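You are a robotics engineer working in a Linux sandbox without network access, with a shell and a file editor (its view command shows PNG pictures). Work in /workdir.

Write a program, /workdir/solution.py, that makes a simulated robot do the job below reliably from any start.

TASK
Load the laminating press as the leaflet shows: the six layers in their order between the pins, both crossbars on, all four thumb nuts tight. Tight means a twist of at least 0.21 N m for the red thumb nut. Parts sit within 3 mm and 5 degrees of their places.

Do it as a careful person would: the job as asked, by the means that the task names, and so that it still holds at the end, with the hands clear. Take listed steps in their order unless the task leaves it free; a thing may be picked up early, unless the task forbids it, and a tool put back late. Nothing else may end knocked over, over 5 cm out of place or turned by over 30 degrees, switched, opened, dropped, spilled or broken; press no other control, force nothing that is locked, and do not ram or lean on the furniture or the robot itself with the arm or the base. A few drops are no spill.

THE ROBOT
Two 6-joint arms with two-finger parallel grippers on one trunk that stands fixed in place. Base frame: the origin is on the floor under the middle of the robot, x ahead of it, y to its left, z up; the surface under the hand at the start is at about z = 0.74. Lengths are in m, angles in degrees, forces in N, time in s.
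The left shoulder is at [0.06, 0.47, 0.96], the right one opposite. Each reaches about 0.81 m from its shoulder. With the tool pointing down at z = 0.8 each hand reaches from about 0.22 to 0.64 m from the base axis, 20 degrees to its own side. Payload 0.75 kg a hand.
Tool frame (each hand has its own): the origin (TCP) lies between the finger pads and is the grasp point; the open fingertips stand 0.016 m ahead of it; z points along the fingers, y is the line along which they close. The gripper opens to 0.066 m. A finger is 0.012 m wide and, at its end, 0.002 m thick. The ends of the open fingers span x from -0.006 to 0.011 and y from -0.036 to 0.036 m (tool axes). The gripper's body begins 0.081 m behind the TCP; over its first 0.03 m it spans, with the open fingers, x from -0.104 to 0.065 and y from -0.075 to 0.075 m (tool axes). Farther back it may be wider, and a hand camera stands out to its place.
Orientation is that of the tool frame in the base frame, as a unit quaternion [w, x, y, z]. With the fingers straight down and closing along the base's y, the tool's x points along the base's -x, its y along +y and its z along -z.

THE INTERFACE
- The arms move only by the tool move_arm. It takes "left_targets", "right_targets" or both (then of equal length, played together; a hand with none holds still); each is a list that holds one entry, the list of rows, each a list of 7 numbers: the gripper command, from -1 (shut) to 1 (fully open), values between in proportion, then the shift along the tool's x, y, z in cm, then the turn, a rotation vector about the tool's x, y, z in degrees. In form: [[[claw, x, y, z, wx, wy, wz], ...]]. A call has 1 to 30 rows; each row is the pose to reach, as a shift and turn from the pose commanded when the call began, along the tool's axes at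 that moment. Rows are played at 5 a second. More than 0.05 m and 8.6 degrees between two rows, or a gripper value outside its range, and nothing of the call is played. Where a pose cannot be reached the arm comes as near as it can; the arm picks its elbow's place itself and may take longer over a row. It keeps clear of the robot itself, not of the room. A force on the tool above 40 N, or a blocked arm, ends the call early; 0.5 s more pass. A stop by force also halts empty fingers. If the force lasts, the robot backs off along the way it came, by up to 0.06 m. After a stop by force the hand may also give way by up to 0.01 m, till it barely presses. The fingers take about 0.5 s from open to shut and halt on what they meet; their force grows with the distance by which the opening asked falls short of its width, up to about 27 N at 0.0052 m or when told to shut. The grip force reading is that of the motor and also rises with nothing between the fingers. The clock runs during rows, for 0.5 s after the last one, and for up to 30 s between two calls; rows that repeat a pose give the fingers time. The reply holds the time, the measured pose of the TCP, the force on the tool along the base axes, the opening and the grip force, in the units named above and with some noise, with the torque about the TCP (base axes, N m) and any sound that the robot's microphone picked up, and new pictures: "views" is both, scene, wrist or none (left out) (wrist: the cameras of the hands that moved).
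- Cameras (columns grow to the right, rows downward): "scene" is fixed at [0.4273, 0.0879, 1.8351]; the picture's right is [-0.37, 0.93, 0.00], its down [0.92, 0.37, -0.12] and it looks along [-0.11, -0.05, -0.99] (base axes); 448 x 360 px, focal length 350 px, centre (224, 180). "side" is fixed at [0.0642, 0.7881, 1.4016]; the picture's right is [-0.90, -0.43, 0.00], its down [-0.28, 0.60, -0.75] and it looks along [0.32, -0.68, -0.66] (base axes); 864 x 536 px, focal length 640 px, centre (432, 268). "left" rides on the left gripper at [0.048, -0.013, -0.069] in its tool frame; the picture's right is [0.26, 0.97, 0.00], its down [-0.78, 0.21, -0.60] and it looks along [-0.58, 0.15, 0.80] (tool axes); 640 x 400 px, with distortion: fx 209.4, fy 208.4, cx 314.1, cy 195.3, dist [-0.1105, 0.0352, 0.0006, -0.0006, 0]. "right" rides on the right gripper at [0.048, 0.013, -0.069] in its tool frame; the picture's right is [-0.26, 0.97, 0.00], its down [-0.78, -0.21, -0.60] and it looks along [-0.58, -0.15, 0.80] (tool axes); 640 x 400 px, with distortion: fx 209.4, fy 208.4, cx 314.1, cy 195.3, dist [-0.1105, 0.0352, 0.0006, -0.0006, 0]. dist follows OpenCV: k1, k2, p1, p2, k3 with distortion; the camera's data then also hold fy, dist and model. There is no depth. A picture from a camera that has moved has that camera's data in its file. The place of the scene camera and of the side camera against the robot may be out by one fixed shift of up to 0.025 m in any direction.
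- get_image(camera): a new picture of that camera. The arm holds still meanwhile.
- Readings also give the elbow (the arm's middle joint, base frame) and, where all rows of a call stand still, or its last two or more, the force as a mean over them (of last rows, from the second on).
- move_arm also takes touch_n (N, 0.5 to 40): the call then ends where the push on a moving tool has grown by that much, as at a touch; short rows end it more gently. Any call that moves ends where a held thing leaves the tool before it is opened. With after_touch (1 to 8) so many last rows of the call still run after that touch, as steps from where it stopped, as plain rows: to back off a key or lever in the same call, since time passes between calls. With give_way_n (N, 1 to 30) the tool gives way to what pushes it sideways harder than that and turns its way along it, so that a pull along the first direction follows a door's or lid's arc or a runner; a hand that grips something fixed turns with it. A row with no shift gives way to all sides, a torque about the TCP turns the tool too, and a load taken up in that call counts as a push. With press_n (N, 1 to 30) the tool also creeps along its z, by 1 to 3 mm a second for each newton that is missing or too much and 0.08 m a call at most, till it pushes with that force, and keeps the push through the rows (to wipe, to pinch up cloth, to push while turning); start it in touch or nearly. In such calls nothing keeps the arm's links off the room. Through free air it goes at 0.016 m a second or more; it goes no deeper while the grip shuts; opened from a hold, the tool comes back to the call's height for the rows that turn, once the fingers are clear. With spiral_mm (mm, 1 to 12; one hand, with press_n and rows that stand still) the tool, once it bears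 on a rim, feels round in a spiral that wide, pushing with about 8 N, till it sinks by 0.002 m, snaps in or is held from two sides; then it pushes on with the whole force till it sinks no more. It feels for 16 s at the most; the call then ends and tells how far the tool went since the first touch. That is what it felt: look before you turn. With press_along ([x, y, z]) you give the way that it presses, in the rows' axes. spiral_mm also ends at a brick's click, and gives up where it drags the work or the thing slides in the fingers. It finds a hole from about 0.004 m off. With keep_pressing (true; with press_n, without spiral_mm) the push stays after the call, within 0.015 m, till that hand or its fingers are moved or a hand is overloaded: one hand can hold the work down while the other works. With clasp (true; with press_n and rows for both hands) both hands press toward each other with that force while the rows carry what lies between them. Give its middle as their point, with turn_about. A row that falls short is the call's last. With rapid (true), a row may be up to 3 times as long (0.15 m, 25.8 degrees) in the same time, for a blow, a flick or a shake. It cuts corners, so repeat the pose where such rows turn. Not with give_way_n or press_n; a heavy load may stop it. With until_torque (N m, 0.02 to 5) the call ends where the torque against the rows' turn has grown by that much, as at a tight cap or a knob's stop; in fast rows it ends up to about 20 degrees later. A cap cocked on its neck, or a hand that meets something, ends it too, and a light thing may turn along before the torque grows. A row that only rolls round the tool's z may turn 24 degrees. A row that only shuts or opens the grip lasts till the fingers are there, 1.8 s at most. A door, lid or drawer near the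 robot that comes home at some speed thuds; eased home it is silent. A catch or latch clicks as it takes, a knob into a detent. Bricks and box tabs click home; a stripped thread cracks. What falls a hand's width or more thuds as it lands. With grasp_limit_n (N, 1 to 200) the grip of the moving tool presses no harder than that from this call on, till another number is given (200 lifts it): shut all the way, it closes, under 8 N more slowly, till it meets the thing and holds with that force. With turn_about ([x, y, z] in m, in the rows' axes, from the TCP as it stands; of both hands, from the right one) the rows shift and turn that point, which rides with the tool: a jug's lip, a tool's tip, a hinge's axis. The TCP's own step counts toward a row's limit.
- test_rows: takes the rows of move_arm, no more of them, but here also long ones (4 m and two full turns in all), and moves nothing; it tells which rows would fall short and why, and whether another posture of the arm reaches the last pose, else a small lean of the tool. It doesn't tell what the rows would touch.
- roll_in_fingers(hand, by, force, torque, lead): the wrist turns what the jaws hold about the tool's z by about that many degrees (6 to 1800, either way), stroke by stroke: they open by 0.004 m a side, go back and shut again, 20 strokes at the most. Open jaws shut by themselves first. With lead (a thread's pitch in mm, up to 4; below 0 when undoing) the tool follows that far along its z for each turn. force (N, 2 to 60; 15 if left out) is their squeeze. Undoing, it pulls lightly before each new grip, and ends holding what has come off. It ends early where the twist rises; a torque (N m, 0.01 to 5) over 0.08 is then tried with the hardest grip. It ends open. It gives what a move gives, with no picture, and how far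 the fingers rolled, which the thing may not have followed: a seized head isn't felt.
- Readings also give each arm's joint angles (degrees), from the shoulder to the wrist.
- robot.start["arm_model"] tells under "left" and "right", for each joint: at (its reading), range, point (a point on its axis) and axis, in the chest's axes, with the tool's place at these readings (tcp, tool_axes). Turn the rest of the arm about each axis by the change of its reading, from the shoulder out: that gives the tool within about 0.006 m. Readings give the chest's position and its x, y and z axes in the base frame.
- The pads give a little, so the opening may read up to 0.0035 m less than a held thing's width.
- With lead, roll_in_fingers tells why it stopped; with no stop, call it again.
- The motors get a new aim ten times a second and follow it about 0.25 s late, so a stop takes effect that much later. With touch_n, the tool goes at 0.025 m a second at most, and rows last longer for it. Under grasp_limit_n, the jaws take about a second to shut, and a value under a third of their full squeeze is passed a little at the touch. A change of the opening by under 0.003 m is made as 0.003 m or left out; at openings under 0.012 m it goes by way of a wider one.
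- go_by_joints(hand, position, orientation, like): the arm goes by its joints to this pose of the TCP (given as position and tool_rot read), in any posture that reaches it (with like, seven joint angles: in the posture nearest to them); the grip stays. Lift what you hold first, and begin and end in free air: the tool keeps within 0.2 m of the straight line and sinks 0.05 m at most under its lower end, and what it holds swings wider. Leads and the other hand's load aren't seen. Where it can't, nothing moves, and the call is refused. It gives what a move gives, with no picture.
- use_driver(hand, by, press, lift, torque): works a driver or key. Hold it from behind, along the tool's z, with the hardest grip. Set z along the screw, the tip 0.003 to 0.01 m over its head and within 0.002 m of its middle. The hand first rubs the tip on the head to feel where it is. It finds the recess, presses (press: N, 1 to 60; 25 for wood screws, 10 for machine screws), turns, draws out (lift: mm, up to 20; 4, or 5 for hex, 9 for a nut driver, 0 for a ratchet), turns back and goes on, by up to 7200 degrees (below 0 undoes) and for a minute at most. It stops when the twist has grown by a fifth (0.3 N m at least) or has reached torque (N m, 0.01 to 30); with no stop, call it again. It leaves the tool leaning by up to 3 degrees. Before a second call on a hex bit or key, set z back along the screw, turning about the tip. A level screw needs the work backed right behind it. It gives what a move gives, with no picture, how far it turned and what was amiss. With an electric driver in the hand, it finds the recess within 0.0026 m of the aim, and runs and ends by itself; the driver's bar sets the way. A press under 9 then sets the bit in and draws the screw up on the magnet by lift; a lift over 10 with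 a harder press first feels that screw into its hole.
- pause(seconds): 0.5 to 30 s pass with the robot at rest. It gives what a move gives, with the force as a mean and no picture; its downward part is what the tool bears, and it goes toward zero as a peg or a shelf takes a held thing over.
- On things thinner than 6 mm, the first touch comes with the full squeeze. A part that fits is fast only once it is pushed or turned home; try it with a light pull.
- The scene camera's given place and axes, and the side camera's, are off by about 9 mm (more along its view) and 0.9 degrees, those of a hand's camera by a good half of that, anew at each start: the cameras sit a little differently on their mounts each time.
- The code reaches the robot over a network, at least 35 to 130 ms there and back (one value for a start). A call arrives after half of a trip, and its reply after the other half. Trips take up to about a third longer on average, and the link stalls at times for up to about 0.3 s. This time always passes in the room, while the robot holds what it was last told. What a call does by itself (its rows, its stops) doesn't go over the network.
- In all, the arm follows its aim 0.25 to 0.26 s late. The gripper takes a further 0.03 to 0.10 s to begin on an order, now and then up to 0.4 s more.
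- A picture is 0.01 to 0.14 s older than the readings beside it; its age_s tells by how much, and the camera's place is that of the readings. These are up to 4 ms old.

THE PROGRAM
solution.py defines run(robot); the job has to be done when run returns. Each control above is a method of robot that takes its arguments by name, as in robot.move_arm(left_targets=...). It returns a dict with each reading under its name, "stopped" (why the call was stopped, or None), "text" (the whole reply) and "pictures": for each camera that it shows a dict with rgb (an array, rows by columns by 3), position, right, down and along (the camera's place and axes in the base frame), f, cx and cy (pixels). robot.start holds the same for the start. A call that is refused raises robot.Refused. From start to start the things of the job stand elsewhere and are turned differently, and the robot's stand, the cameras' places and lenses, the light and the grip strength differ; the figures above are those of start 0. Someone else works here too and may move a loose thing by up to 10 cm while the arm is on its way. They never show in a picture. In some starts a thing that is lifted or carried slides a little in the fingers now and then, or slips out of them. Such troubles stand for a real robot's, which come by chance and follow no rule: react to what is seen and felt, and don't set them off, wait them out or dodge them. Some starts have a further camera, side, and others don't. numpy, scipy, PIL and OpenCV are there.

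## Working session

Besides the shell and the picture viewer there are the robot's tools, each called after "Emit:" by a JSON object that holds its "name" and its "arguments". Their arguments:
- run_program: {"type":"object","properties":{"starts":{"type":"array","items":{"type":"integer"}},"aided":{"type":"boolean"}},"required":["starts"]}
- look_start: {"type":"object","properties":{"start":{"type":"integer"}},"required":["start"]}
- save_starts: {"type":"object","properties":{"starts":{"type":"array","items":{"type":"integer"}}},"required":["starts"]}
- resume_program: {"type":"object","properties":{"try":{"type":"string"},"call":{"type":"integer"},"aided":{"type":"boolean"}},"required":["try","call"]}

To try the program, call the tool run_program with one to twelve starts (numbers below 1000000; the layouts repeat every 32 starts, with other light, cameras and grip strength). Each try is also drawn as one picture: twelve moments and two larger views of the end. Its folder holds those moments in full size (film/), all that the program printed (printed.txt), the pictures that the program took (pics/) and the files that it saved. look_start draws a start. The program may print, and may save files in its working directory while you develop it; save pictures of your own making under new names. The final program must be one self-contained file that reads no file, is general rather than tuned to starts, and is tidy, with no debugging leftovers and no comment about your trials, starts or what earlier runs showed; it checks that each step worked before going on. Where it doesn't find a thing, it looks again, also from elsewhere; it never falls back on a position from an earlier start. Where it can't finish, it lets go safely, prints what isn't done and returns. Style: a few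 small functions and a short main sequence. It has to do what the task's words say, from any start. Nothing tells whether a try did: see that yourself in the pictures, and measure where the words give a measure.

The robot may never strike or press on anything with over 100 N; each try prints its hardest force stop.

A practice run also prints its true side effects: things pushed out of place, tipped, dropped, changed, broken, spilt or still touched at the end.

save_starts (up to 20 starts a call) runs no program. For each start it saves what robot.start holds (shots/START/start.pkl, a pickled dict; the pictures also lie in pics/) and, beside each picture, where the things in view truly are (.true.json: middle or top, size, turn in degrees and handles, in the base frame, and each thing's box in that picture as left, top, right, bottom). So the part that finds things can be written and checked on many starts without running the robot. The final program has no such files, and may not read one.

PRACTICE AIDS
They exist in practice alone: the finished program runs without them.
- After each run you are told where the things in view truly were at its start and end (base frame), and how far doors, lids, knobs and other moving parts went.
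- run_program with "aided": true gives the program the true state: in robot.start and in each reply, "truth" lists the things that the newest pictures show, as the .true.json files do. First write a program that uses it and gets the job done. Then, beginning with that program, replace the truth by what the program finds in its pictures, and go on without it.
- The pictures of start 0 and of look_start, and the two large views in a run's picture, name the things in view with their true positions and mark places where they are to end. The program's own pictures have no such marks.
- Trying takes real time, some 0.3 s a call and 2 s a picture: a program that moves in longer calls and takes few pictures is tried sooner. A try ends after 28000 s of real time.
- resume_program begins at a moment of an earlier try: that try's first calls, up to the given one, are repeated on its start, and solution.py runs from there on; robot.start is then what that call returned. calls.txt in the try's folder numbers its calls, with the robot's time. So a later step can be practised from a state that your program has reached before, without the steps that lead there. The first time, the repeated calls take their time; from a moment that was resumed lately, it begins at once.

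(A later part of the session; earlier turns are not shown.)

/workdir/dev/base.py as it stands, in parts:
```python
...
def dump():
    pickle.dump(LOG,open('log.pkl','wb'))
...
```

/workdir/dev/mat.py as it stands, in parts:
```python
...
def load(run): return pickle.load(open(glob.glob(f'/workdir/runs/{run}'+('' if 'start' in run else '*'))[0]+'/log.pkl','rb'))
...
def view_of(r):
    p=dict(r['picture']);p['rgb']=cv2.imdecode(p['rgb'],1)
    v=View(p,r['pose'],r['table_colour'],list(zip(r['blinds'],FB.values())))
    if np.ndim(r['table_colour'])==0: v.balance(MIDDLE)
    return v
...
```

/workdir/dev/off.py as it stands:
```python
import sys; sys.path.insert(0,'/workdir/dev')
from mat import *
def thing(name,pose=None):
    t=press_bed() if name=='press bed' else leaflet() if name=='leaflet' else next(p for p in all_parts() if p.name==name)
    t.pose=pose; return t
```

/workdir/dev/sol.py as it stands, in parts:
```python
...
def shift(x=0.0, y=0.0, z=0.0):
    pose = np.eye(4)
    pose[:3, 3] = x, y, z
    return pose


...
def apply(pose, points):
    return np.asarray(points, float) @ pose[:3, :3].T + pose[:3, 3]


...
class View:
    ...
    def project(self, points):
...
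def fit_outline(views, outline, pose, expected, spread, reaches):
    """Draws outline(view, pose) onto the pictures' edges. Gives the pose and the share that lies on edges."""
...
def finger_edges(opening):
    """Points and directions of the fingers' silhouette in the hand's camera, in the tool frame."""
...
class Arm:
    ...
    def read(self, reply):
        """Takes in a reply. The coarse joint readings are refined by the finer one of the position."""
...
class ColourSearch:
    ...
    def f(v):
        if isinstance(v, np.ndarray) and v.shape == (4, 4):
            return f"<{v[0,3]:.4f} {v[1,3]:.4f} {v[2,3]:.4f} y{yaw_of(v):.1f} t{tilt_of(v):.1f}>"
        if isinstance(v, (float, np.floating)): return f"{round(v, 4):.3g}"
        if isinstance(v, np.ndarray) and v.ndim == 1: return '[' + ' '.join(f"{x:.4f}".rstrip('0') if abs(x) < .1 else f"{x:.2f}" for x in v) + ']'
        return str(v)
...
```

```bash
cd /workdir && cat > dev/t2.py <<'E'
import sys,pickle,numpy as np
sys.path.insert(0,'/workdir/dev')
from off import *
L=load(sys.argv[1])['log']
for rng in sys.argv[2:]:
    a,b=map(int,rng.split('-'))
    for i in range(a,b):
        n,args,r=L[i][:3]
        side='left' if 'left_targets' in args or args.get('hand')=='left' or args.get('camera')=='left' else 'right'
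        rows=args.get(side+'_targets',[[None]])[0]
        print(i+1,n,side,len(rows),None if rows[-1] is None else np.round(rows[-1],1).tolist(),'t',r.get('time_s'),r.get(side+'_position'),r.get(side+'_joint angles'),r.get(side+'_opening'),r.get(side+'_gripper_force'),r.get(side+'_wrist_force'),r.get(side+'_ft_torque'),r.get('stopped'))
    print()
E
python3 dev/t2.py 041_start6016 572-594 1427-1437 1473-1482
```

```text
573 move_arm right 1 [0.4, 0.0, 0.0, 0.0, 0.0, -0.0, -0.0] t 1473.8 [0.3193, -0.0181, 0.954] [59.9, 34.9, 0.0, 58.5, 0.7, 86.3, -38.2] 0.0456 0.0 [-3.3, -5.4, 0.0] [-0.12, 0.15, -0.07] None
574 move_arm right 7 [0.4, 4.6, 5.6, 4.6, 0.6, -1.5, 30.3] t 1475.8 [0.27, -0.0703, 0.8952] [62.0, 23.4, 0.0, 89.5, 0.6, 66.7, -6.1] 0.0456 0.0 [6.4, 10.8, -0.2] [-0.11, 0.11, 0.0] None
575 get_image right 1 None t None None None None None None None None
576 move_arm right 15 [0.4, 0.4, -0.2, 5.9, -0.4, 2.0, -6.0] t 1479.6 [0.2707, -0.0702, 0.8519] [61.9, 27.2, 0.0, 92.4, 0.7, 60.2, -12.2] 0.0456 0.1 [-0.6, -3.5, 2.7] [0.04, 0.06, -0.06] None
577 move_arm right 2 [0.4, -0.4, -0.0, -0.9, 0.3, -1.0, 0.1] t 1480.6 [0.2709, -0.0704, 0.8519] [61.9, 27.2, 0.0, 92.4, 0.7, 60.2, -12.3] 0.0456 0.1 [1.4, 1.8, 0.0] [-0.21, 0.19, -0.07] None
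578 move_arm right 8 [0.4, -0.0, -0.0, -0.0, -0.0, 0.0, -147.9] t 1482.9 [0.271, -0.0703, 0.8519] [61.9, 27.2, 0.0, 92.4, 0.6, 60.2, -159.9] 0.0456 0.2 [-0.1, -1.7, -1.6] [-0.05, -0.02, -0.04] None
579 move_arm right 2 [-1.0, 0.0, 0.0, -0.0, 0.0, 0.0, 0.0] t 1484.0 [0.2705, -0.07, 0.8519] [62.0, 27.2, 0.0, 92.4, 0.7, 60.1, -159.9] 0.0278 31.8 [0.5, 1.9, 0.3] [-0.06, 0.08, -0.01] None
580 move_arm right 15 [-1.0, 0.0, 0.0, -0.0, 0.0, 0.0, -40.0] t 1487.6 [0.2691, -0.0709, 0.8509] [62.0, 27.2, 0.0, 92.5, 0.8, 60.3, 159.5] 0.0269 31.9 [-2.7, -4.2, -2.5] [0.1, 0.11, 0.03] None
581 move_arm right 1 [0.4, 0.0, 0.0, -0.0, -0.0, -0.0, -0.0] t 1488.5 [0.2693, -0.071, 0.8509] [62.0, 27.2, 0.0, 92.5, 0.8, 60.3, 159.8] 0.0459 0.1 [-2.1, -5.3, -2.6] [0.13, -0.04, 0.01] None
582 get_image right 1 None t None None None None None None None None
583 move_arm right 5 [0.4, -0.2, -0.3, -0.7, -0.5, 0.8, -6.9] t 1490.2 [0.2684, -0.0721, 0.8514] [62.1, 26.8, 0.0, 93.1, 0.7, 59.8, 153.5] 0.0459 0.1 [6.5, 11.6, -1.7] [-0.21, 0.16, -0.06] None
584 move_arm right 2 [0.4, -0.0, 0.0, 0.7, 0.6, -0.8, 0.3] t 1491.2 [0.2686, -0.0718, 0.8514] [62.1, 26.8, 0.0, 93.1, 0.6, 59.7, 153.5] 0.0459 0.1 [0.8, 1.7, -1.7] [-0.03, 0.07, -0.01] None
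585 move_arm right 15 [0.4, -0.0, 0.0, 0.0, -0.0, 0.0, 46.4] t 1494.8 [0.2685, -0.0723, 0.8515] [62.1, 26.8, 0.0, 93.1, 0.6, 59.9, -159.5] 0.0459 0.0 [-1.5, -1.7, -2.0] [0.28, -0.09, -0.04] None
586 move_arm right 2 [-1.0, 0.0, 0.0, 0.0, -0.0, 0.0, -0.0] t 1496.0 [0.2683, -0.0722, 0.8515] [62.1, 26.8, 0.0, 93.1, 0.6, 59.9, -159.6] 0.0267 32.2 [0.1, -1.2, 0.5] [-0.01, 0.07, -0.05] None
587 move_arm right 15 [-1.0, 0.0, 0.0, 0.0, -0.0, 0.0, -40.0] t 1499.6 [0.2682, -0.0731, 0.8507] [62.0, 26.9, 0.0, 93.2, 0.7, 60.0, 159.6] 0.0267 32.0 [-1.9, -5.2, 0.2] [0.2, -0.06, 0.06] None
588 move_arm right 1 [0.4, 0.0, 0.0, 0.0, -0.0, 0.0, 0.0] t 1500.6 [0.2682, -0.0731, 0.8507] [62.0, 26.9, 0.0, 93.2, 0.7, 60.0, 159.8] 0.0458 0.2 [-1.2, -4.0, -1.6] [-0.05, 0.08, -0.04] None
589 get_image right 1 None t None None None None None None None None
590 move_arm right 15 [0.4, 0.0, 0.0, 0.0, -0.0, -0.0, 40.0] t 1504.3 [0.269, -0.0699, 0.8522] [62.2, 26.9, 0.0, 92.9, 0.6, 59.6, -159.6] 0.0469 0.1 [2.3, 3.5, -0.4] [0.1, 0.02, -0.05] None
591 move_arm right 2 [-1.0, 0.0, 0.0, 0.0, -0.0, 0.0, -0.0] t 1505.6 [0.2698, -0.0704, 0.8524] [62.1, 26.9, 0.0, 92.9, 0.7, 59.6, -160.2] 0.0 17.8 [3.0, 4.6, -0.6] [-0.03, -0.06, 0.04] None
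592 move_arm right 1 [-0.7, 0.0, 0.0, 0.0, -0.0, 0.0, -0.0] t 1507.4 [0.2695, -0.0703, 0.8524] [62.1, 26.9, 0.0, 92.9, 0.8, 59.6, -160.3] 0.0081 0.0 [0.9, 3.5, 0.8] [-0.24, 0.1, 0.0] None
593 move_arm right 8 [-0.7, 0.5, -0.2, -3.1, 0.6, 1.4, -0.2] t 1509.6 [0.2693, -0.0705, 0.87] [62.0, 25.2, 0.0, 91.8, 0.8, 62.4, -160.3] 0.0081 0.0 [-2.1, -0.7, -6.4] [0.24, -0.16, 0.02] None
594 move_arm right 3 [-0.7, 0.0, -0.0, -2.3, 0.0, -0.0, -0.0] t 1510.8 [0.269, -0.0713, 0.8944] [62.0, 23.2, 0.0, 90.1, 0.8, 66.2, -160.3] 0.0081 0.1 [-1.1, -0.9, -6.7] [0.24, -0.16, 0.02] None

1428 move_arm right 8 [0.4, -5.2, 5.4, 6.3, -0.3, 0.2, 26.7] t 2516.7 [0.2172, -0.0081, 0.895] [70.9, 30.3, 0.0, 78.1, 0.7, 71.5, -5.6] 0.0456 0.2 [-0.2, 0.7, 2.7] [-0.25, 0.13, 0.0] None
1429 get_image right 1 None t None None None None None None None None
1430 move_arm right 16 [0.4, 0.0, -0.2, 4.5, 0.3, 0.0, -5.9] t 2520.6 [0.2183, -0.0072, 0.8516] [71.0, 33.5, 0.0, 81.4, 0.4, 64.7, -10.9] 0.0456 0.1 [1.1, 3.1, 4.2] [-0.21, 0.17, -0.04] None
1431 move_arm right 6 [0.4, -0.3, 0.1, -1.2, -0.0, -0.9, 0.1] t 2522.4 [0.2172, -0.0087, 0.8517] [70.9, 33.5, 0.0, 81.4, 0.6, 65.2, -11.1] 0.0456 0.0 [-0.8, -2.7, -2.7] [0.21, -0.13, 0.02] None
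1432 move_arm right 2 [0.4, -0.0, -0.1, -0.0, 0.1, -0.1, 0.1] t 2523.4 [0.2171, -0.009, 0.8517] [70.9, 33.5, 0.0, 81.4, 0.6, 65.3, -11.1] 0.0456 0.1 [-3.0, -6.9, -2.2] [0.24, -0.14, 0.02] None
1433 move_arm right 8 [0.4, 0.0, -0.0, 0.0, 0.0, 0.0, -149.0] t 2526.3 [0.1941, -0.0042, 0.8518] [72.9, 33.4, 0.0, 81.4, 2.6, 65.8, -158.0] 0.0445 0.0 [-13.9, -2.0, 4.5] [-0.1, 0.18, -0.42] None
1434 move_arm right 2 [-1.0, 0.0, 0.0, 0.0, 0.0, -0.0, -0.0] t 2527.5 [0.2101, -0.0083, 0.8516] [71.5, 33.4, 0.0, 81.5, 1.2, 65.7, -160.3] 0.0 22.1 [-5.4, -6.3, 0.4] [-0.16, 0.03, -0.06] None
1435 move_arm right 1 [-0.7, 0.0, 0.0, 0.0, 0.0, -0.0, -0.0] t 2528.4 [0.2067, -0.0062, 0.8519] [71.9, 33.4, 0.0, 81.4, 1.6, 65.4, -160.4] 0.0092 0.1 [-6.6, 0.6, 1.8] [-0.29, 0.07, 0.06] None
1436 move_arm right 8 [-0.7, -0.2, -1.1, -3.2, 1.2, 0.6, -1.0] t 2530.6 [0.2062, -0.006, 0.8701] [71.9, 32.0, 0.0, 80.1, 1.6, 68.1, -160.4] 0.01 0.1 [-0.4, -1.7, -6.6] [0.27, -0.05, -0.03] None
1437 move_arm right 3 [-0.7, -0.0, 0.1, -2.4, -0.2, -0.0, 0.3] t 2531.8 [0.2068, -0.0071, 0.8938] [71.8, 30.1, 0.0, 78.5, 1.6, 71.6, -160.4] 0.01 0.2 [-1.8, -1.2, -6.4] [0.27, -0.05, -0.02] None

1474 move_arm right 9 [0.4, 5.5, -5.4, 6.1, 0.1, 0.2, 36.6] t 2632.1 [0.3445, -0.082, 0.8956] [53.5, 28.7, 0.0, 80.5, 0.7, 70.3, -6.2] 0.0458 0.0 [0.9, 1.5, 4.4] [-0.18, 0.2, -0.03] None
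1475 get_image right 1 None t None None None None None None None None
1476 move_arm right 16 [0.4, 0.1, 0.1, 4.5, 0.1, 0.0, -6.7] t 2636.0 [0.3453, -0.0818, 0.8512] [53.5, 32.2, 0.0, 83.8, 0.6, 63.5, -12.7] 0.0458 0.1 [1.4, 2.2, 3.7] [-0.27, 0.11, 0.02] None
1477 move_arm right 6 [0.4, -0.3, 0.0, -1.2, 0.0, -0.9, 0.4] t 2637.7 [0.3441, -0.0821, 0.8512] [53.5, 32.1, 0.0, 83.8, 0.9, 63.7, -12.6] 0.0458 0.0 [0.7, 1.0, -2.0] [0.12, -0.12, 0.09] None
1478 move_arm right 2 [0.4, -0.1, -0.0, -0.0, 0.1, -0.3, -0.2] t 2638.7 [0.3448, -0.0822, 0.8511] [53.5, 32.1, 0.0, 83.8, 0.7, 63.7, -12.6] 0.0458 0.0 [-0.6, -1.2, -0.5] [0.21, -0.03, -0.01] None
1479 move_arm right 8 [0.4, -0.0, 0.0, -0.0, -0.0, -0.0, -147.4] t 2641.1 [0.3617, -0.0905, 0.8524] [51.8, 32.1, 0.0, 83.6, -0.8, 62.9, -158.4] 0.0449 0.1 [11.3, -3.3, -4.0] [0.05, -0.19, -0.42] None
1480 move_arm right 2 [-1.0, 0.0, -0.0, -0.0, 0.0, -0.0, -0.0] t 2642.2 [0.3537, -0.0839, 0.853] [52.7, 32.1, 0.0, 83.5, 0.0, 63.1, -159.8] 0.0 24.6 [7.0, 2.8, -0.6] [0.12, -0.15, 0.05] None
1481 move_arm right 1 [-0.7, 0.0, -0.0, -0.0, 0.0, -0.0, -0.0] t 2644.0 [0.3533, -0.0844, 0.853] [52.7, 32.1, 0.0, 83.5, 0.0, 63.2, -159.8] 0.01 0.1 [-3.2, -4.2, -1.5] [0.24, -0.15, 0.0] None
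1482 move_arm right 8 [-0.7, 0.9, 0.6, -3.3, -0.1, 2.2, 0.6] t 2646.2 [0.3529, -0.0854, 0.8708] [52.7, 30.6, 0.0, 82.4, 0.0, 66.0, -159.8] 0.01 0.0 [-0.8, -1.2, -6.3] [0.23, -0.16, -0.03] None
```

```bash
cd /workdir && grep -h "bias" runs/041_start*/trace.txt | cut -c1-200; cat dev/off.py | head -60; cat src/dbg.py
```

```text
20 v6: bias [0.15 -0.13 0.0381 -1.18 -0.94 -3.20] [0.0035 -0.0051 -0.0022] [0. 0.0001 -0.0001 0.13 0.0119 0.0225] [np.float64(0.99), np.float64(0.97), np.float64(0.9)]
43 v16: bias [0.29 -0.0982 -0.0752 -0.37 -0.99 -1.10] [0.0075 -0.0041 -0.0006] [-0.0002 -0. -0. -0.0115 0.0999 0.0696] [np.float64(0.99), np.float64(0.94), np.float64(0.92)]
20 v6: bias [1.56 0.0545 0.17 -4.94 0.19 -2.59] [-0.0019 0.0066 -0.0014] [0.0001 0.0001 -0. 0.10 -0.0224 -0.0057] [np.float64(1.0), np.float64(0.98), np.float64(0.9)]
43 v16: bias [0.16 0.0626 -0.0499 0.45 0.45 1.49] [0.0019 0.0076 -0.0006] [0.0001 -0. -0.0001 0.029 -0.0244 -0.011] [np.float64(0.99), np.float64(0.94), np.float64(0.9)]
20 v6: bias [-0.17 0.016 -0.20 -0.94 -1.57 2.72] [-0.0287 0.0298 -0.0012] [0.0001 0. -0. 0.0598 0.0091 -0.004] [np.float64(0.98), np.float64(0.87), np.float64(0.87)]
43 v16: bias [0.71 0.11 0.25 -0.67 -0.0223 3.11] [-0.013 0.0302 0.0082] [0.0024 -0.0022 -0.0016 -0.12 -0.15 -0.10] [np.float64(0.91), np.float64(0.91), np.float64(0.87)]
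19 v6: bias [1.26 -0.0146 -0.49 -1.84 -0.0139 -3.74] [0.0153 0.0232 -0.0029] [0.0002 -0.0001 -0.0001 0.0253 -0.0572 -0.03] [np.float64(0.99), np.float64(0.96), np.float64(0.91)]
42 v16: bias [-0.70 0.087 -0.17 0.31 2.73 1.79] [0.0168 0.0243 -0.0007] [0.0001 -0. -0. 0.0072 0.0277 0.0292] [np.float64(1.0), np.float64(0.96), np.float64(0.94)]
20 v6: bias [-0.28 -0.35 -0.0482 3.43 2.22 -0.50] [-0.0065 0.0048 -0.0008] [0.0002 0.0002 -0. 0.14 -0.0505 -0.0337] [np.float64(1.0), np.float64(0.96), np.float64(0.89)]
43 v16: bias [-1.31 0.0151 -0.14 2.33 -1.47 -2.15] [-0.0295 -0.0023 0.0007] [-0.0002 -0.0002 -0.0001 -0.0412 0.13 0.0889] [np.float64(1.0), np.float64(0.97), np.float64(0.9)]
20 v6: bias [-0.54 0.0899 -0.80 3.24 -2.23 1.64] [-0.0264 0.0237 -0.0034] [-0. -0.0003 0. -0.23 0.0529 0.0302] [np.float64(0.98), np.float64(0.98), np.float64(0.9)]
43 v16: bias [-0.14 -0.23 0.50 -0.15 0.71 -0.14] [-0.0139 0.0189 0.0006] [-0.0001 -0. -0. 0.0256 0.16 0.12] [np.float64(1.0), np.float64(0.92), np.float64(0.9)]
20 v6: bias [1.17 0.15 0.0893 -3.96 -0.84 -0.50] [-0.0119 0.0033 -0.0011] [0.0001 -0.0001 -0.0001 0.009 0.0013 0.0037] [np.float64(1.0), np.float64(0.9), np.float64(0.9)]
43 v16: bias [1.48 0.25 0.0854 -3.60 -0.69 3.29] [-0.0075 0.009 0.0002] [0.0001 -0.0001 -0.0001 0.0168 -0.0262 -0.0072] [np.float64(0.99), np.float64(0.88), np.float64(0.89)]
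20 v6: bias [0.29 -0.20 -0.14 -0.31 1.19 -5.40] [-0.0096 -0.006 -0.0016] [0.0002 0.0001 -0. 0.13 -0.0594 -0.0289] [np.float64(1.0), np.float64(1.0), np.float64(0.89)]
43 v16: bias [-0.38 0.11 0.0208 0.47 0.61 -1.09] [-0.0135 -0.0062 0.0004] [-0. 0.0001 -0. 0.12 0.0365 0.0213] [np.float64(0.97), np.float64(0.99), np.float64(0.91)]
19 v6: bias [1.18 0.13 -0.0819 -0.50 1.45 0.18] [-0.0109 0.0064 -0.0007] [0.0004 -0.0003 0. -0.22 -0.0611 -0.047] [np.float64(0.98), np.float64(0.98), np.float64(0.88)]
42 v16: bias [-0.45 -0.15 0.0543 -1.13 -0.71 2.21] [-0.0309 0.0064 -0.0007] [-0. -0.0001 -0. -0.0121 0.0618 0.0565] [np.float64(1.0), np.float64(0.98), np.float64(0.89)]
19 v6: bias [1.08 -0.15 0.50 -3.83 -0.0338 3.24] [-0.0078 -0.0257 -0.0012] [0.0001 -0.0001 -0. 0.0113 0.0521 0.0272] [np.float64(1.0), np.float64(0.9), np.float64(0.91)]
43 v16: bias [0.60 -0.42 0.24 -1.16 -0.75 2.06] [-0.0087 -0.0213 -0.0016] [-0.0001 0.0001 -0.0001 0.12 0.0545 0.05] [np.float64(1.0), np.float64(0.92), np.float64(0.92)]
20 v6: bias [-1.11 -0.12 -0.22 0.49 0.11 2.34] [0.0193 0.0028 -0.0017] [0.0001 0. 0. 0.0098 -0.0004 -0.0106] [np.float64(1.0), np.float64(0.95), np.float64(0.89)]
43 v16: bias [1.50 -0.07 -0.53 -1.64 -1.50 -0.29] [0.0292 0.0038 -0.0027] [0.0001 -0.0002 -0.0001 -0.0556 0.0182 0.0123] [np.float64(0.98), np.float64(0.92), np.float64(0.9)]
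20 v6: bias [0.91 -0.0402 -0.25 -1.04 -1.15 -0.36] [0.0057 0.0417 -0.0023] [0.0002 -0.0001 -0.0001 0.0349 -0.0618 -0.0446] [np.float64(0.97), np.float64(0.95), np.float64(0.89)]
43 v16: bias [-0.70 -0.13 0.0397 1.21 -0.66 0.53] [0.0016 0.0399 -0.0003] [-0. -0.0002 -0.0001 -0.0414 0.0117 0.0122] [np.float64(0.99), np.float64(0.92), np.float64(0.93)]
import sys; sys.path.insert(0,'/workdir/dev')
from mat import *
def thing(name,pose=None):
    t=press_bed() if name=='press bed' else leaflet() if name=='leaflet' else next(p for p in all_parts() if p.name==name)
    t.pose=pose; return t
import pickle, time, traceback
np.set_printoptions(precision=4, suppress=True, linewidth=200)
LOG, TRACE, VIEWS, FALLEN = [], [], [], []
MM = np.repeat([1000, 1], 3)


def note(*a):
    def f(v):
        if isinstance(v, np.ndarray) and v.shape == (4, 4):
            return f"<{v[0,3]:.4f} {v[1,3]:.4f} {v[2,3]:.4f} y{yaw_of(v):.1f} t{tilt_of(v):.1f}>"
        if isinstance(v, (float, np.floating)): return f"{round(v, 4):.3g}"
        if isinstance(v, np.ndarray) and v.ndim == 1: return '[' + ' '.join(f"{x:.4f}".rstrip('0') if abs(x) < .1 else f"{x:.2f}" for x in v) + ']'
        return str(v)
    TRACE.append(f"{len(LOG)} v{len(VIEWS) - 1}: " + ' '.join(f(v) for v in a))


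class Spy:
    def __init__(self, robot):
        self.robot, self.start, self.Refused = robot, robot.start, robot.Refused

    def __getattr__(self, name):
        def call(**kw):
            r = getattr(self.robot, name)(**kw)
            LOG.append((name, kw, {k: v for k, v in r.items() if k != 'pictures'}))
            odd = [l for l in r['text'].split('\n') if not l.startswith(('left_', 'right_', 'time', 'chest')) and 'allow a turn' not in l]
            if odd and name != 'get_image' and 'every row' not in odd[0]: note('  TEXT', name, ' | '.join(odd)[:400])
            return r
        return call


_init, _fit = View.__init__, View.fit


def _vinit(self, *a, **k):
    _init(self, *a, **k)
    self.rec = dict(call=len(LOG), picture=self.picture, pose=self.pose, table_colour=self.table_colour,
                    blinds=[p for p, s in self.blinds], fits=[])
    VIEWS.append(self.rec)


def _vfit(self, thing, expected, spread, others=(), *a, **k):
    pose, share = _fit(self, thing, expected, spread, others, *a, **k)
    self.rec['fits'].append(dict(name=thing.name, expected=expected, spread=spread, pose=pose, share=share, cam=self.pose,
                                 others=[(o.name, o.pose) for o in others],
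                                 uv=np.float32(self.project(apply(pose, self.outline(thing, pose, others)[0])))))
    return pose, share


View.__init__, View.fit = _vinit, _vfit


def truth(name, near=None):
    for n, kw, r in LOG[::-1]:
        c = [t for t in r.get('truth') or [] if name in t['name']]
        if c:
            if near is not None: c = [min(c, key=lambda t: norm(np.subtract(t['centre'], near[:3, 3])))]
            return [(t['centre'], t['yaw'], t['tilt']) for t in c]


def save(bench):
    st = dict(bed=bench.bed.pose, leaflet=bench.leaflet.pose, scene_pose=bench.scene_pose, free=np.packbits(bench.bare), outskirts=np.packbits(bench.outskirts & np.ones_like(bench.bare)), smooth=np.packbits(bench.smooth),
              parts=[(p.pose, p.seat) for p in bench.parts], rails=np.float32(bench.rails.surface), flags=[(p.fell, p.handled) for p in bench.parts],
              arms=[{k: getattr(a, k) for k in ('bias', 'base', 'mount', 'aim', 'table_colour', 'claw', 'shoulder', 'upper', 'forearm', 'hand', 'kink', 'joints', 'pose', 'opening', 'drift', 'side', 'sign')} for a in bench.arms])
    STATES[len(LOG)] = pickle.loads(pickle.dumps(st))


STATES = {}
_run = run


def run(robot):
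    t0 = time.process_time()
    try:
        _run(Spy(robot))
    except Exception:
        TRACE.append(traceback.format_exc()); print(traceback.format_exc().splitlines()[-1])
    finally:
        note('cpu', time.process_time() - t0)
        open('trace.txt', 'w').write('\n'.join(TRACE) + '\n')
        for v in VIEWS:
            v['picture'] = dict(v['picture']); v['picture']['rgb'] = cv2.imencode('.jpg', np.asarray(v['picture']['rgb']), [cv2.IMWRITE_JPEG_QUALITY, 96, cv2.IMWRITE_JPEG_SAMPLING_FACTOR, cv2.IMWRITE_JPEG_SAMPLING_FACTOR_444])[1]
        for v in VIEWS: v['fits'] = v['fits'] if len(v['fits']) < 30 else v['fits'][-24:]
        pickle.dump(dict(log=LOG, views=VIEWS, states=STATES, fallen=FALLEN), open('log.pkl', 'wb'))


def restore(robot, st=None):
    import base64, zlib
    st = st or pickle.loads(zlib.decompress(base64.b64decode(STATE)))
    b = Bench.__new__(Bench)
    b.robot, b.bed, b.leaflet, b.parts, b.arms = robot, press_bed(), leaflet(), all_parts(), []
    b.rails = Thing('rests', 'tan', (0.01, 0.01, 0.01)); b.rails.pose = np.eye(4)
    b.bed.pose, b.leaflet.pose, b.scene_pose = st['bed'], st['leaflet'], st['scene_pose']
    shape = floor_grid(MIDDLE, HALF, TABLE, CELL).shape[:2]
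    b.bare, b.smooth, b.outskirts = (np.unpackbits(st.get(k, st['free']))[:shape[0] * shape[1]].reshape(shape) > 0 for k in ('free', 'smooth', 'outskirts'))
    for p, (pose, seat) in zip(b.parts, st['parts']): p.pose, p.seat = pose, seat
    for p, f in zip(b.parts, st.get('flags', [])): p.fell, p.handled = f
    b.rails.surface = st.get('rails', b.rails.surface)
    for d in st['arms']:
        a = Arm.__new__(Arm); a.__dict__.update(d); a.robot = robot; a.load = a.grasp = None; a.berth = 0.012
        a.blinds = {side: finger_blind(side) for side in (-1, 1)}
        b.arms.append(a)
    return b
```

```bash
cd /workdir && sed -n 1,400p src/p2_vision.py; cat dev/mat.py | head -40
```

```text
# ---------------------------------------------------------------- seeing

# A material, its brightness, redness and blueness against the table's (as logarithms), how much they vary,
# and how much glare of the lamps may lie on it. A second row gives its look in the shade.
COLOURS = [
    ("table", (-0.04, 0.0, 0.0), (0.12, 0.03, 0.035), 0),
    ("floor", (-0.15, 0.06, -0.19), (0.17, 0.03, 0.05), 0),
    ("black", (-0.55, 0.05, -0.035), (0.11, 0.03, 0.035), 0.25),
    ("black", (-1.05, 0.02, 0.0), (0.25, 0.05, 0.06), 0),
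    ("white", (0.38, 0.0, 0.0), (0.09, 0.035, 0.05), 0),
    ("green", (-0.15, -0.20, -0.22), (0.20, 0.05, 0.05), 0.4),
    ("green", (-0.75, -0.11, -0.36), (0.20, 0.05, 0.06), 0),
    ("plywood", (0.26, 0.11, -0.22), (0.11, 0.035, 0.05), 0),
    ("tan", (0.03, 0.22, -0.42), (0.17, 0.04, 0.06), 0.2),
    ("tan", (-0.55, 0.35, -0.55), (0.15, 0.04, 0.06), 0),
    ("brown", (-0.55, 0.29, -0.23), (0.16, 0.05, 0.055), 0.35),
    ("red", (-0.65, 0.85, -0.10), (0.30, 0.18, 0.10), 0.25),
]


def with_glare(colour, glare):
    green, red, blue = np.log(np.exp(2.2 * (colour[0] + np.r_[0, colour[1:]])) + glare * np.array([1, 1.1, 0.92])) / 2.2
    return np.float32([green, red - green, blue - green])


def best_of(fits):
    """Of pairs of a pose and its score the one that scores highest."""
    return max(fits, key=lambda fit: fit[1])


def sample(image, pixels):
    flat = np.asarray(pixels, np.float32).reshape(len(pixels), -1, 2)
    values = cv2.remap(image, flat, None, cv2.INTER_CUBIC, borderMode=cv2.BORDER_REPLICATE)
    return values.reshape(*pixels.shape[:-1], 3)


def floor_grid(centre, half, z, cell):
    xs, ys = (np.arange(c - h, c + h, cell) for c, h in zip(centre, half))
    return np.stack(np.meshgrid(xs, ys, [z], indexing="ij"), -1)[:, :, 0]


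def footprint(thing, yaw, cell, margin=0.0):
    """The thing's outline, turned and grown, as a mask on a floor grid."""
    n = int((norm(thing.size[:2] / 2 + margin) + 0.012) / cell)
    x, y = np.mgrid[-n:n + 1, -n:n + 1] * cell
    c, s = np.cos(np.radians(yaw)), np.sin(np.radians(yaw))
    if thing.round:
        return np.hypot(x, y) - thing.size[0] / 2 - margin
    return np.maximum(abs(c * x + s * y) - thing.size[0] / 2, abs(c * y - s * x) - thing.size[1] / 2) - margin


def correlate(image, mask, border=cv2.BORDER_CONSTANT):
    return cv2.filter2D(np.float32(image), -1, np.float32(mask), borderType=border)


class View:
    """A picture, the pose of its camera, and the solids (pose, solid) that block its sight."""

    def __init__(self, picture, pose, table_colour=0.0, blinds=()):
        self.picture, self.pose, self.table_colour, self.blinds = picture, pose, table_colour, list(blinds)
        self.rgb = cv2.GaussianBlur(np.float32(picture["rgb"]), (0, 0), 0.5)
        self.contrast = self.rgb @ np.float32([[0.33, 0.34, 0.33], [1, -1, 0], [0.4, 0.4, -0.8]]).T

    def project(self, points):
        lens, local = self.picture, apply(inv(self.pose), points)
        x, y = np.moveaxis(local[..., :2] / np.maximum(local[..., 2:], 1e-3), -1, 0)
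        k1, k2, p1, p2, k3 = lens.get("dist", np.zeros(5))
        r2 = x * x + y * y
        radial = 1 + r2 * (k1 + r2 * (k2 + r2 * k3))
        u = x * radial + 2 * p1 * x * y + p2 * (r2 + 2 * x * x)
        v = y * radial + 2 * p2 * x * y + p1 * (r2 + 2 * y * y)
        return np.stack([lens["f"] * u + lens["cx"], lens.get("fy", lens["f"]) * v + lens["cy"]], -1)

    def sees(self, points, others=(), margin=0.001):
        """Which of the points lie in the picture, with neither a blind nor another thing before them."""
        pixels = self.project(points)
        seen = (pixels > 2).all(-1) & (pixels < np.array(self.rgb.shape[1::-1]) - 3).all(-1)
        for pose, solid in self.blinds + [(other.pose, other.solids[0]) for other in others]:
            back = inv(pose)
            seen[seen] = ~solid.hides(apply(back, self.pose[:3, 3]), apply(back, points[seen]), margin)
        return seen

    def colours(self, points):
        red, green, blue = np.moveaxis(np.log(np.maximum(sample(self.rgb, self.project(points)), 4)), -1, 0)
        return np.stack([green, red - green, blue - green], -1) - np.float32(self.table_colour)

    def materials(self, points):
        """For each material, how likely it is that the picture shows it at these points."""
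        colours, odds = self.colours(points), {}
        overexposed = sample(self.rgb, self.project(points))[..., :1] > 250
        reddest = colours + overexposed * np.float32([0, 0.15, 0])
        for name, colour, spread, glare in COLOURS:
            shades = [with_glare(colour, glare * share) for share in ((0, 0.3, 0.6, 1) if glare else (0,))]
            misses = [(np.clip(shade, colours, reddest) - shade) ** 2 @ np.float32(spread) ** -2 for shade in shades]
            odds[name] = odds.get(name, 0) + (1 + np.min(misses, 0) / 6) ** -5
        total = sum(odds.values()) + 0.002
        return {name: odd / total for name, odd in odds.items()}

    def likeness(self, points, thing, others):
        """How likely it is that the points show the thing's colour, leaving out other things of that colour."""
        eye, twins = self.pose[:3, 3], [other for other in others if other.colour == thing.colour]
        return self.materials(points)[thing.colour] * self.sees(eye + 2 * (points - eye), twins, 0.004)

    def shows(self, thing, pose, others=()):
        """How much of what would be seen of the thing's top at that pose has the thing's colour and is no other's."""
        face, eye = thing.face, apply(inv(pose), self.pose[:3, 3])
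        for solid in thing.solids[1:]:
            face = face[~solid.hides(eye, face)]
        points = apply(pose, face)
        return self.likeness(points, thing, others).sum() / max(1, self.sees(points).sum())

    def balance(self, centre):
        """Takes the commonest greyish colour round a place as that of the table."""
        points = floor_grid(centre, (0.2, 0.35), TABLE, 0.005)
        colours = (self.colours(points) + self.table_colour)[self.sees(points)]
        colours = colours[(abs(colours[:, 1:]) < 0.2).all(1)]
        mode = np.median(colours, 0)
        for _ in range(10):
            mode = np.average(colours, 0, np.exp(-(((colours - mode) / (0.25, 0.05, 0.05)) ** 2).sum(1)))
        self.table_colour = mode

    def search(self, thing, centre, half, z, cell=0.002, covers=(), taken=()):
        """The level pose in an area at which the thing's outline best fits its colour, and a score."""
        points = floor_grid(centre, np.add(half, thing.size[0] / 2 + 0.01), z, cell)
        seen, materials, own = self.sees(points), self.materials(points), self.likeness(points, thing, taken)
        foreign = (1 - own - 0.9 * sum(materials[name] for name in materials if name in covers)) * seen
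        allowed = (abs(points[..., :2] - centre[:2]) <= half).all(-1)
        best = (-np.inf, None)
        for yaw in [0] if thing.round else range(0, 180, 3):
            outline = footprint(thing, yaw, cell)
            inside, rim = outline < 0, (outline > 0.001) & (outline < 0.009)
            score = correlate(own - foreign, inside / inside.sum()) - correlate(own, rim / rim.sum())
            at = np.unravel_index(np.where(allowed, score, -9).argmax(), score.shape)
            if score[at] > best[0]:
                best = score[at], shift(*points[at]) @ turn(z=yaw)
        return best[::-1]

    def edges_near(self, points, steps, reach):
        """For each point of an outline the picture's edge within reach: its pixel, normal and weight."""
        pixels = self.project(points)
        along = self.project(points + steps / 2) - self.project(points - steps / 2)
        length = norm(along, axis=1) + 1e-9
        along /= length[:, None]
        normal = along[:, ::-1] * (1, -1)
        offsets = np.arange(-reach - 1, reach + 1.1, 0.5)
        line = pixels[:, None] + offsets[:, None] * normal[:, None]
        profile = sum(sample(self.contrast, line + side * along[:, None]) for side in (-1, 0, 1)) / 3
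        slope, offsets = norm(profile[:, 2:] - profile[:, :-2], axis=2), offsets[2:-2]
        before, here, after = slope[:, :-2], slope[:, 1:-1], slope[:, 2:]
        merit = np.sqrt(here) * (here >= before) * (here > after) * np.exp(-(offsets / reach) ** 2)
        peak = np.arange(len(points)), merit.argmax(1)
        fine = 0.25 * (before - after)[peak] / ((before - 2 * here + after)[peak] - 1e-9)
        found = pixels + (offsets[peak[1]] + np.clip(fine, -0.25, 0.25))[:, None] * normal
        return found, normal, np.clip((here[peak] - 3) / 8, 0, 1) * (merit[peak] > 0), np.minimum(length / 3, 1)

    def outline(self, thing, pose, others):
        eye = apply(inv(pose), self.pose[:3, 3])
        points, steps = np.concatenate([solid.outline(eye) for solid in thing.solids], 1)
        seen = self.sees(apply(pose, points), others)
        for solid in thing.solids:
            seen[seen] = ~solid.hides(eye, points[seen])
        return points[seen], steps[seen]

    def fit(self, thing, expected, spread, others=(), guesses=(), reaches=(8, 5, 3, 2, 2)):
        """The thing's pose by its edges, tried from the expected pose and from further guesses."""
        fits = [fit_outline([self], lambda view, at: view.outline(thing, at, others), guess, expected, spread, reaches)
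                for guess in [expected, *guesses]]
        return best_of(fits)


def fit_outline(views, outline, pose, expected, spread, reaches):
    """Draws outline(view, pose) onto the pictures' edges. Gives the pose and the share that lies on edges."""
    def across(at):
        return (np.vstack([view.project(apply(at, points)) for view, points, _ in lines]) * normal).sum(1)

    prior, small = np.diag(1 / np.square(spread)), np.repeat([1e-6, 1e-3], 3)
    for reach in reaches:
        lines = [line for line in ((view, *outline(view, pose)) for view in views) if len(line[1]) >= 10]
        if not lines:
            return pose, 0.0
        edges = [view.edges_near(apply(pose, points), steps @ pose[:3, :3].T, reach) for view, points, steps in lines]
        found, normal, strength, length = map(np.concatenate, zip(*edges))
        rates = (np.array([across(nudge(pose, step)) for step in np.diag(small)]) - across(pose)).T / small
        for _ in range(4):
            miss = (found * normal).sum(1) - across(pose)
            weighted = rates.T * (strength * length / (1 + (miss / (0.4 * reach)) ** 2) ** 2 * (2 / reach) ** 2)
            views[0].certainty = certainty = weighted @ rates + prior
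            pose = nudge(pose, np.linalg.solve(certainty, weighted @ miss + prior @ gap(pose, expected)))
    return pose, np.average((strength > 0.2) & (abs(miss) < 0.9), weights=length)


"""mat.py run view.. : picture and its materials"""
import pickle,cv2,numpy as np,sys,glob
sys.path.insert(0,'/workdir/dev')
from sol import *
from mont import mont
PAL=dict(table=(128,128,128),floor=(90,140,200),robot=(0,0,90),black=(0,0,0),white=(255,255,255),green=(0,200,0),plywood=(255,255,0),tan=(255,140,0),brown=(120,50,0),red=(255,0,0))
def load(run): return pickle.load(open(glob.glob(f'/workdir/runs/{run}'+('' if 'start' in run else '*'))[0]+'/log.pkl','rb'))
FB={s:finger_blind(s) for s in(-1,1)}
def view_of(r):
    p=dict(r['picture']);p['rgb']=cv2.imdecode(p['rgb'],1)
    v=View(p,r['pose'],r['table_colour'],list(zip(r['blinds'],FB.values())))
    if np.ndim(r['table_colour'])==0: v.balance(MIDDLE)
    return v
def matim(v):
    h,w=v.rgb.shape[:2];px=np.stack(np.meshgrid(np.arange(w),np.arange(h)),-1);pr=v.project;v.project=lambda p:p
    m=v.materials(px);v.project=pr
    return np.uint8(sum(m[k][...,None]*np.array(c) for k,c in PAL.items() if k in m)+(1-sum(m.values()))[...,None]*np.array((255,0,255)))
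if __name__=='__main__':
    V=load(sys.argv[1])['views'];ims=[]
    for i in sys.argv[2:]:
        v=view_of(V[int(i)]);ims+=[v.picture['rgb'],matim(v)];print(v.table_colour)
        for f in V[int(i)]['fits']: print(f['name'],np.median(v.colours(apply(f['pose'],floor_grid((0,0),(.012,.012),0,.002))).reshape(-1,3),0))
    mont(ims,'/workdir/pics/a.png',2,600,600*ims[0].shape[0]//ims[0].shape[1])
```

```bash
cd /workdir && cat > dev/t.py <<'E'
import sys; sys.path.insert(0,'/workdir/dev')
from off import *
from types import SimpleNamespace as NS
L=load('041_start6016');V=L['views']
ims=[]
for i in range(11,17):
    v=view_of(V[i]);b=V[i]['blinds'];pose=(b[0]+b[1])/2;op=norm((b[0]-b[1])[:3,3])
    arm=NS(pose=pose,opening=op)
    edges, spread = finger_edges(op), np.repeat([0.01, 0.5], 3)
    fits = [fit_outline([v], lambda *_: edges, pose @ shift(*offset), pose, spread, (12, 8, 5, 3, 2)) for offset in itertools.product((-0.006, 0, 0.006), repeat=3)]
    fits.sort(key=lambda f:-f[1])
    seen=[]
    for t,s in fits:
        m=(inv(t)@v.pose)[:3,3]*1000
        if all(norm(m-x)>0.5 for x,_ in seen): seen.append((m.round(1),round(s,2)))
    print(i,op,((inv(pose)@v.pose)[:3,3]*1000).round(1),[(list(m),s) for m,s in seen[:4]])
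    im=cv2.resize(v.picture['rgb'],None,fx=2,fy=2,interpolation=cv2.INTER_CUBIC)
    im=np.uint8(255*(im/255.)**0.6)
    for p in v.project(apply(fits[0][0],edges[0])): cv2.circle(im,tuple(np.int32(p*2+1)),1,(255,0,0),-1)
    ims.append(im[300:,140:1140])
cv2.imwrite('pics/a.png',np.vstack([np.hstack(ims[:2]),np.hstack(ims[2:4])])[...,::-1])
E
python3 dev/t.py | sed 's/np.float64//g'
```

```text
11 0.066 [ 44.3  11.5 -66.5] [([(55.4), (8.7), (-70.6)], (0.91)), ([(52.4), (15.2), (-67.6)], (0.57)), ([(39.5), (19.4), (-62.0)], (0.47)), ([(49.7), (7.3), (-62.5)], (0.47))]
12 0.06599999999999999 [ 55.4   8.7 -70.6] [([(57.9), (12.6), (-77.8)], (0.91)), ([(55.8), (8.0), (-70.5)], (0.9)), ([(59.6), (10.8), (-69.4)], (0.62)), ([(63.4), (5.2), (-85.7)], (0.57))]
13 0.06600000000000002 [ 55.    8.6 -71. ] [([(57.8), (12.8), (-78.0)], (0.86)), ([(55.7), (8.0), (-71.4)], (0.7)), ([(59.5), (10.8), (-69.2)], (0.55)), ([(59.8), (10.6), (-66.4)], (0.54))]
14 0.06600000000000002 [ 55.1   8.6 -71.1] [([(57.7), (12.8), (-77.9)], (1.0)), ([(55.6), (7.9), (-70.9)], (0.91)), ([(59.2), (10.6), (-70.6)], (0.64)), ([(59.7), (10.5), (-67.1)], (0.62))]
15 0.06600000000000003 [ 55.3   8.9 -71. ] [([(57.8), (12.7), (-77.9)], (0.98)), ([(55.7), (7.8), (-71.1)], (0.84)), ([(58.2), (11.2), (-77.4)], (0.81)), ([(52.9), (12.5), (-69.2)], (0.63))]
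16 0.06600000000000002 [ 57.   11.2 -70.6] [([(58.0), (12.9), (-77.5)], (0.99)), ([(55.8), (7.9), (-70.5)], (0.94)), ([(59.0), (10.9), (-72.4)], (0.63)), ([(63.3), (14.7), (-86.1)], (0.61))]
```

View /workdir/pics/a.png

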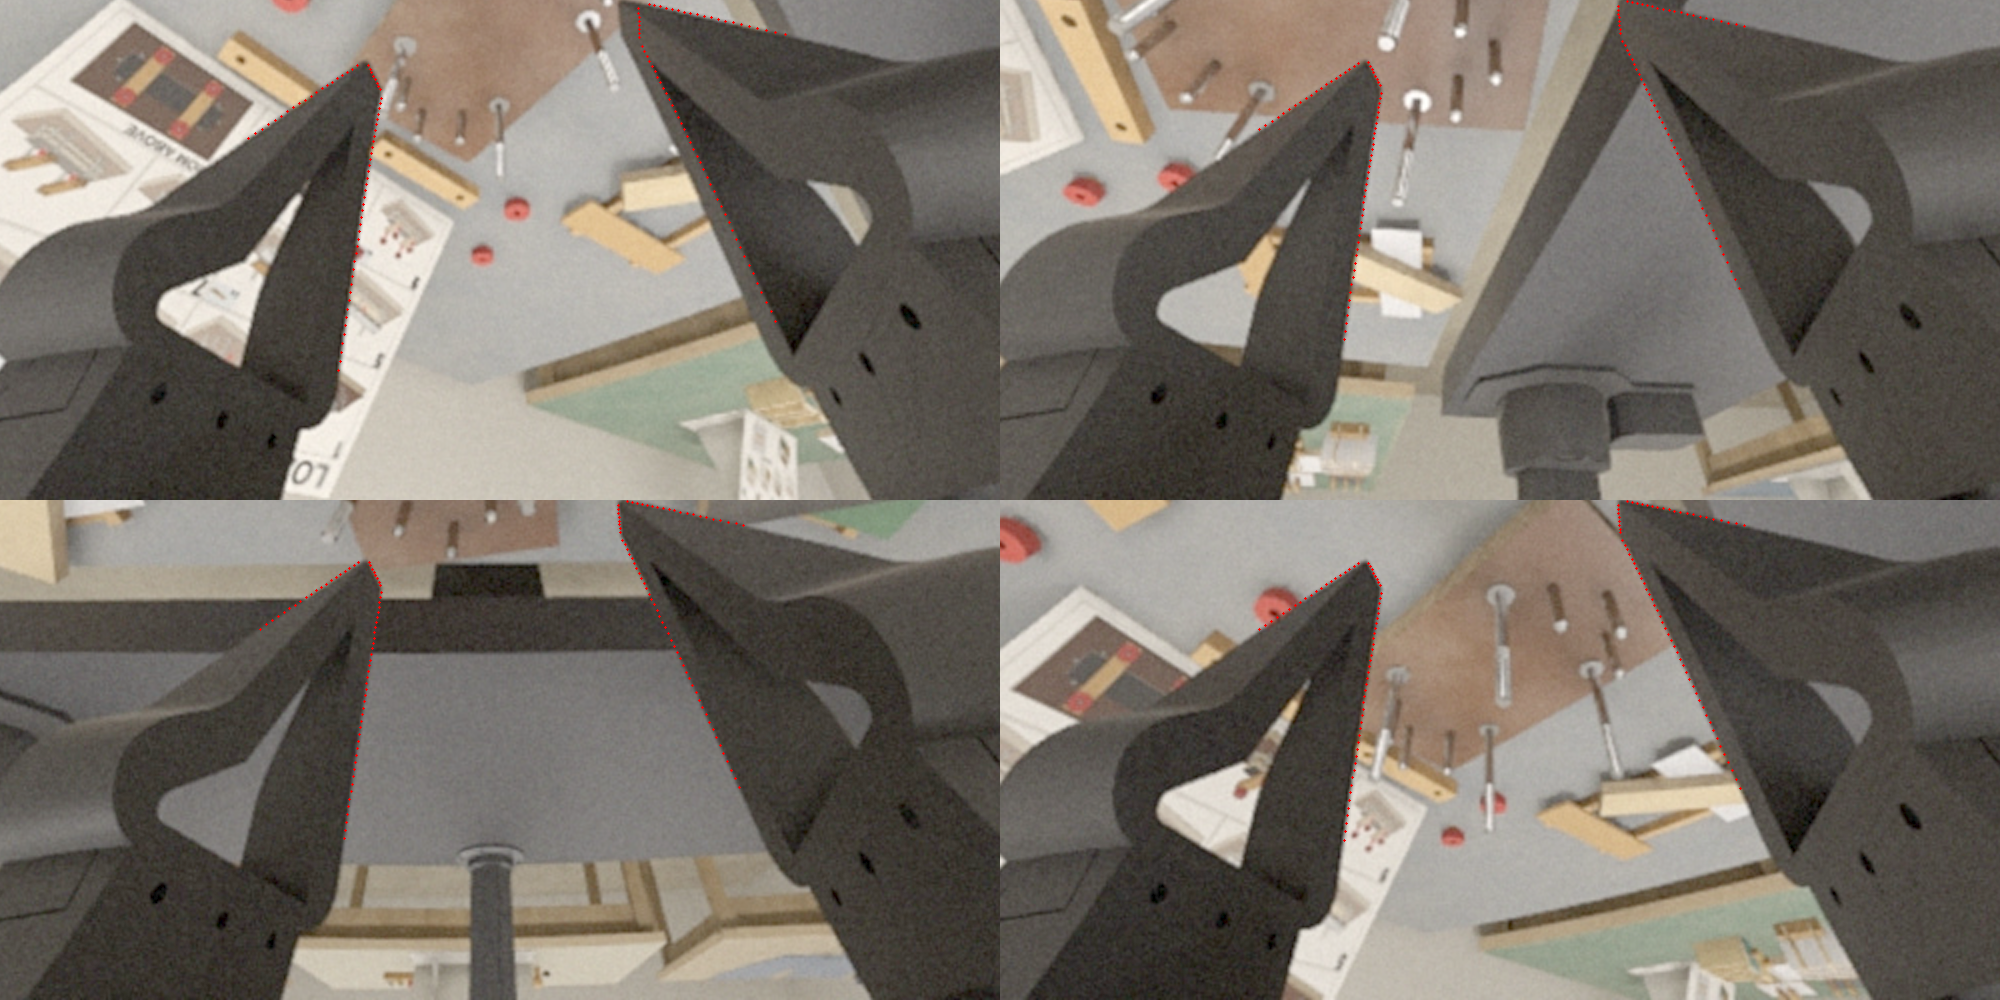

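```bash
cd /workdir; ls runs/*/log.pkl | wc -l; cat > dev/mounts.py <<'E'
"""collects the calibration views of all logged runs into /tmp/calviews.pkl"""
import sys,re; sys.path.insert(0,'/workdir/dev')
from off import *
out={}
for f in sorted(glob.glob('runs/0[2-9]*_start*/log.pkl')):
    try: T=open(f.replace('log.pkl','trace.txt')).read()
    except OSError: continue
    start=f.split('start')[1].split('/')[0]
    if 'calib' not in T: continue
    try: L=pickle.load(open(f,'rb'))
    except Exception as e: print(f,e);continue
    if not L.get('states'): continue
    st=L['states'][max(L['states'])]
    for k,side in enumerate(('left','right')):
        idx=[int(m) for m in re.findall(r'v(\d+): calib '+side,T)][:6]
        if len(idx)==6: out[start,side]=dict(views=[dict(L['views'][i],fits=[]) for i in idx],mount=st['arms'][k]['mount'],base=st['arms'][k]['base'])
pickle.dump(out,open('/tmp/calviews.pkl','wb'));print(len(out))
D=[]
for key,d in out.items():
    r=d['views'][0];pose=(r['blinds'][0]+r['blinds'][1])/2;given=inv(pose)@r['pose']
    D.append(np.r_[key[1]=='right',given[:3,3]*1000,d['mount'][:3,3]*1000,(inv(given)@d['mount'])[:3,3]*1000,d['base'][2,3]*1000,int(key[0])])
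D=np.array(D)
for s in (0,1):
    d=D[D[:,0]==s];print(d.mean(0).round(1));print(d.std(0).round(1));print(d.min(0).round(1));print(d.max(0).round(1))
print(D[np.argsort(-abs(D[:,10]))[:6]].round(1))
E
python3 dev/mounts.py
```

```text
142
148
[   0.    48.   -13.7  -69.5   48.4  -13.   -69.8    0.8   -0.    -0.4   -1.5 1031.1]
[   0.     0.2    0.2    0.2    3.8    3.1    5.4    3.     3.5    5.8    0.9 2129.9]
[  0.   47.1 -14.  -69.9  39.1 -19.4 -81.9  -5.6  -7.  -13.8  -3.5   1. ]
[   0.    49.2  -13.2  -68.4   56.8   -5.8  -57.5    7.5    8.5   10.8    0.3 6041. ]
[   1.    46.4   12.2  -68.9   47.4   12.7  -69.5    0.3   -0.6   -1.1   -0.7 1031.1]
[   0.     0.6    0.2    0.7    4.9    3.4    5.5    3.4    3.3    7.     1.4 2129.9]
[  1.   42.3  11.  -69.5  34.2   3.6 -81.   -9.8  -9.6 -20.4  -2.7   1. ]
[   1.    48.3   12.7  -63.6   58.2   20.6  -57.8    8.6    8.3   14.3    8.2 6041. ]
[[   1.    44.3   11.5  -66.5   57.5   11.6  -70.5   -3.3   -7.9  -10.9    8.2 6016. ]
 [   0.    47.9  -13.5  -69.5   50.9  -15.3  -71.5   -0.9   -1.5   -3.7   -3.5   20. ]
 [   0.    47.8  -13.8  -69.6   54.1  -15.   -74.2    0.4   -2.4   -7.5   -3.4 6019. ]
 [   0.    48.1  -13.6  -69.3   49.1  -15.1  -63.5   -1.2   -4.5    3.9   -3.   238. ]
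 [   0.    47.8  -13.8  -69.5   48.9  -12.6  -62.2    1.4   -5.     5.4   -2.9 6017. ]
 [   0.    47.9  -13.6  -69.4   40.7   -7.9  -67.3    3.7    5.5    6.7   -2.9   67. ]]
```

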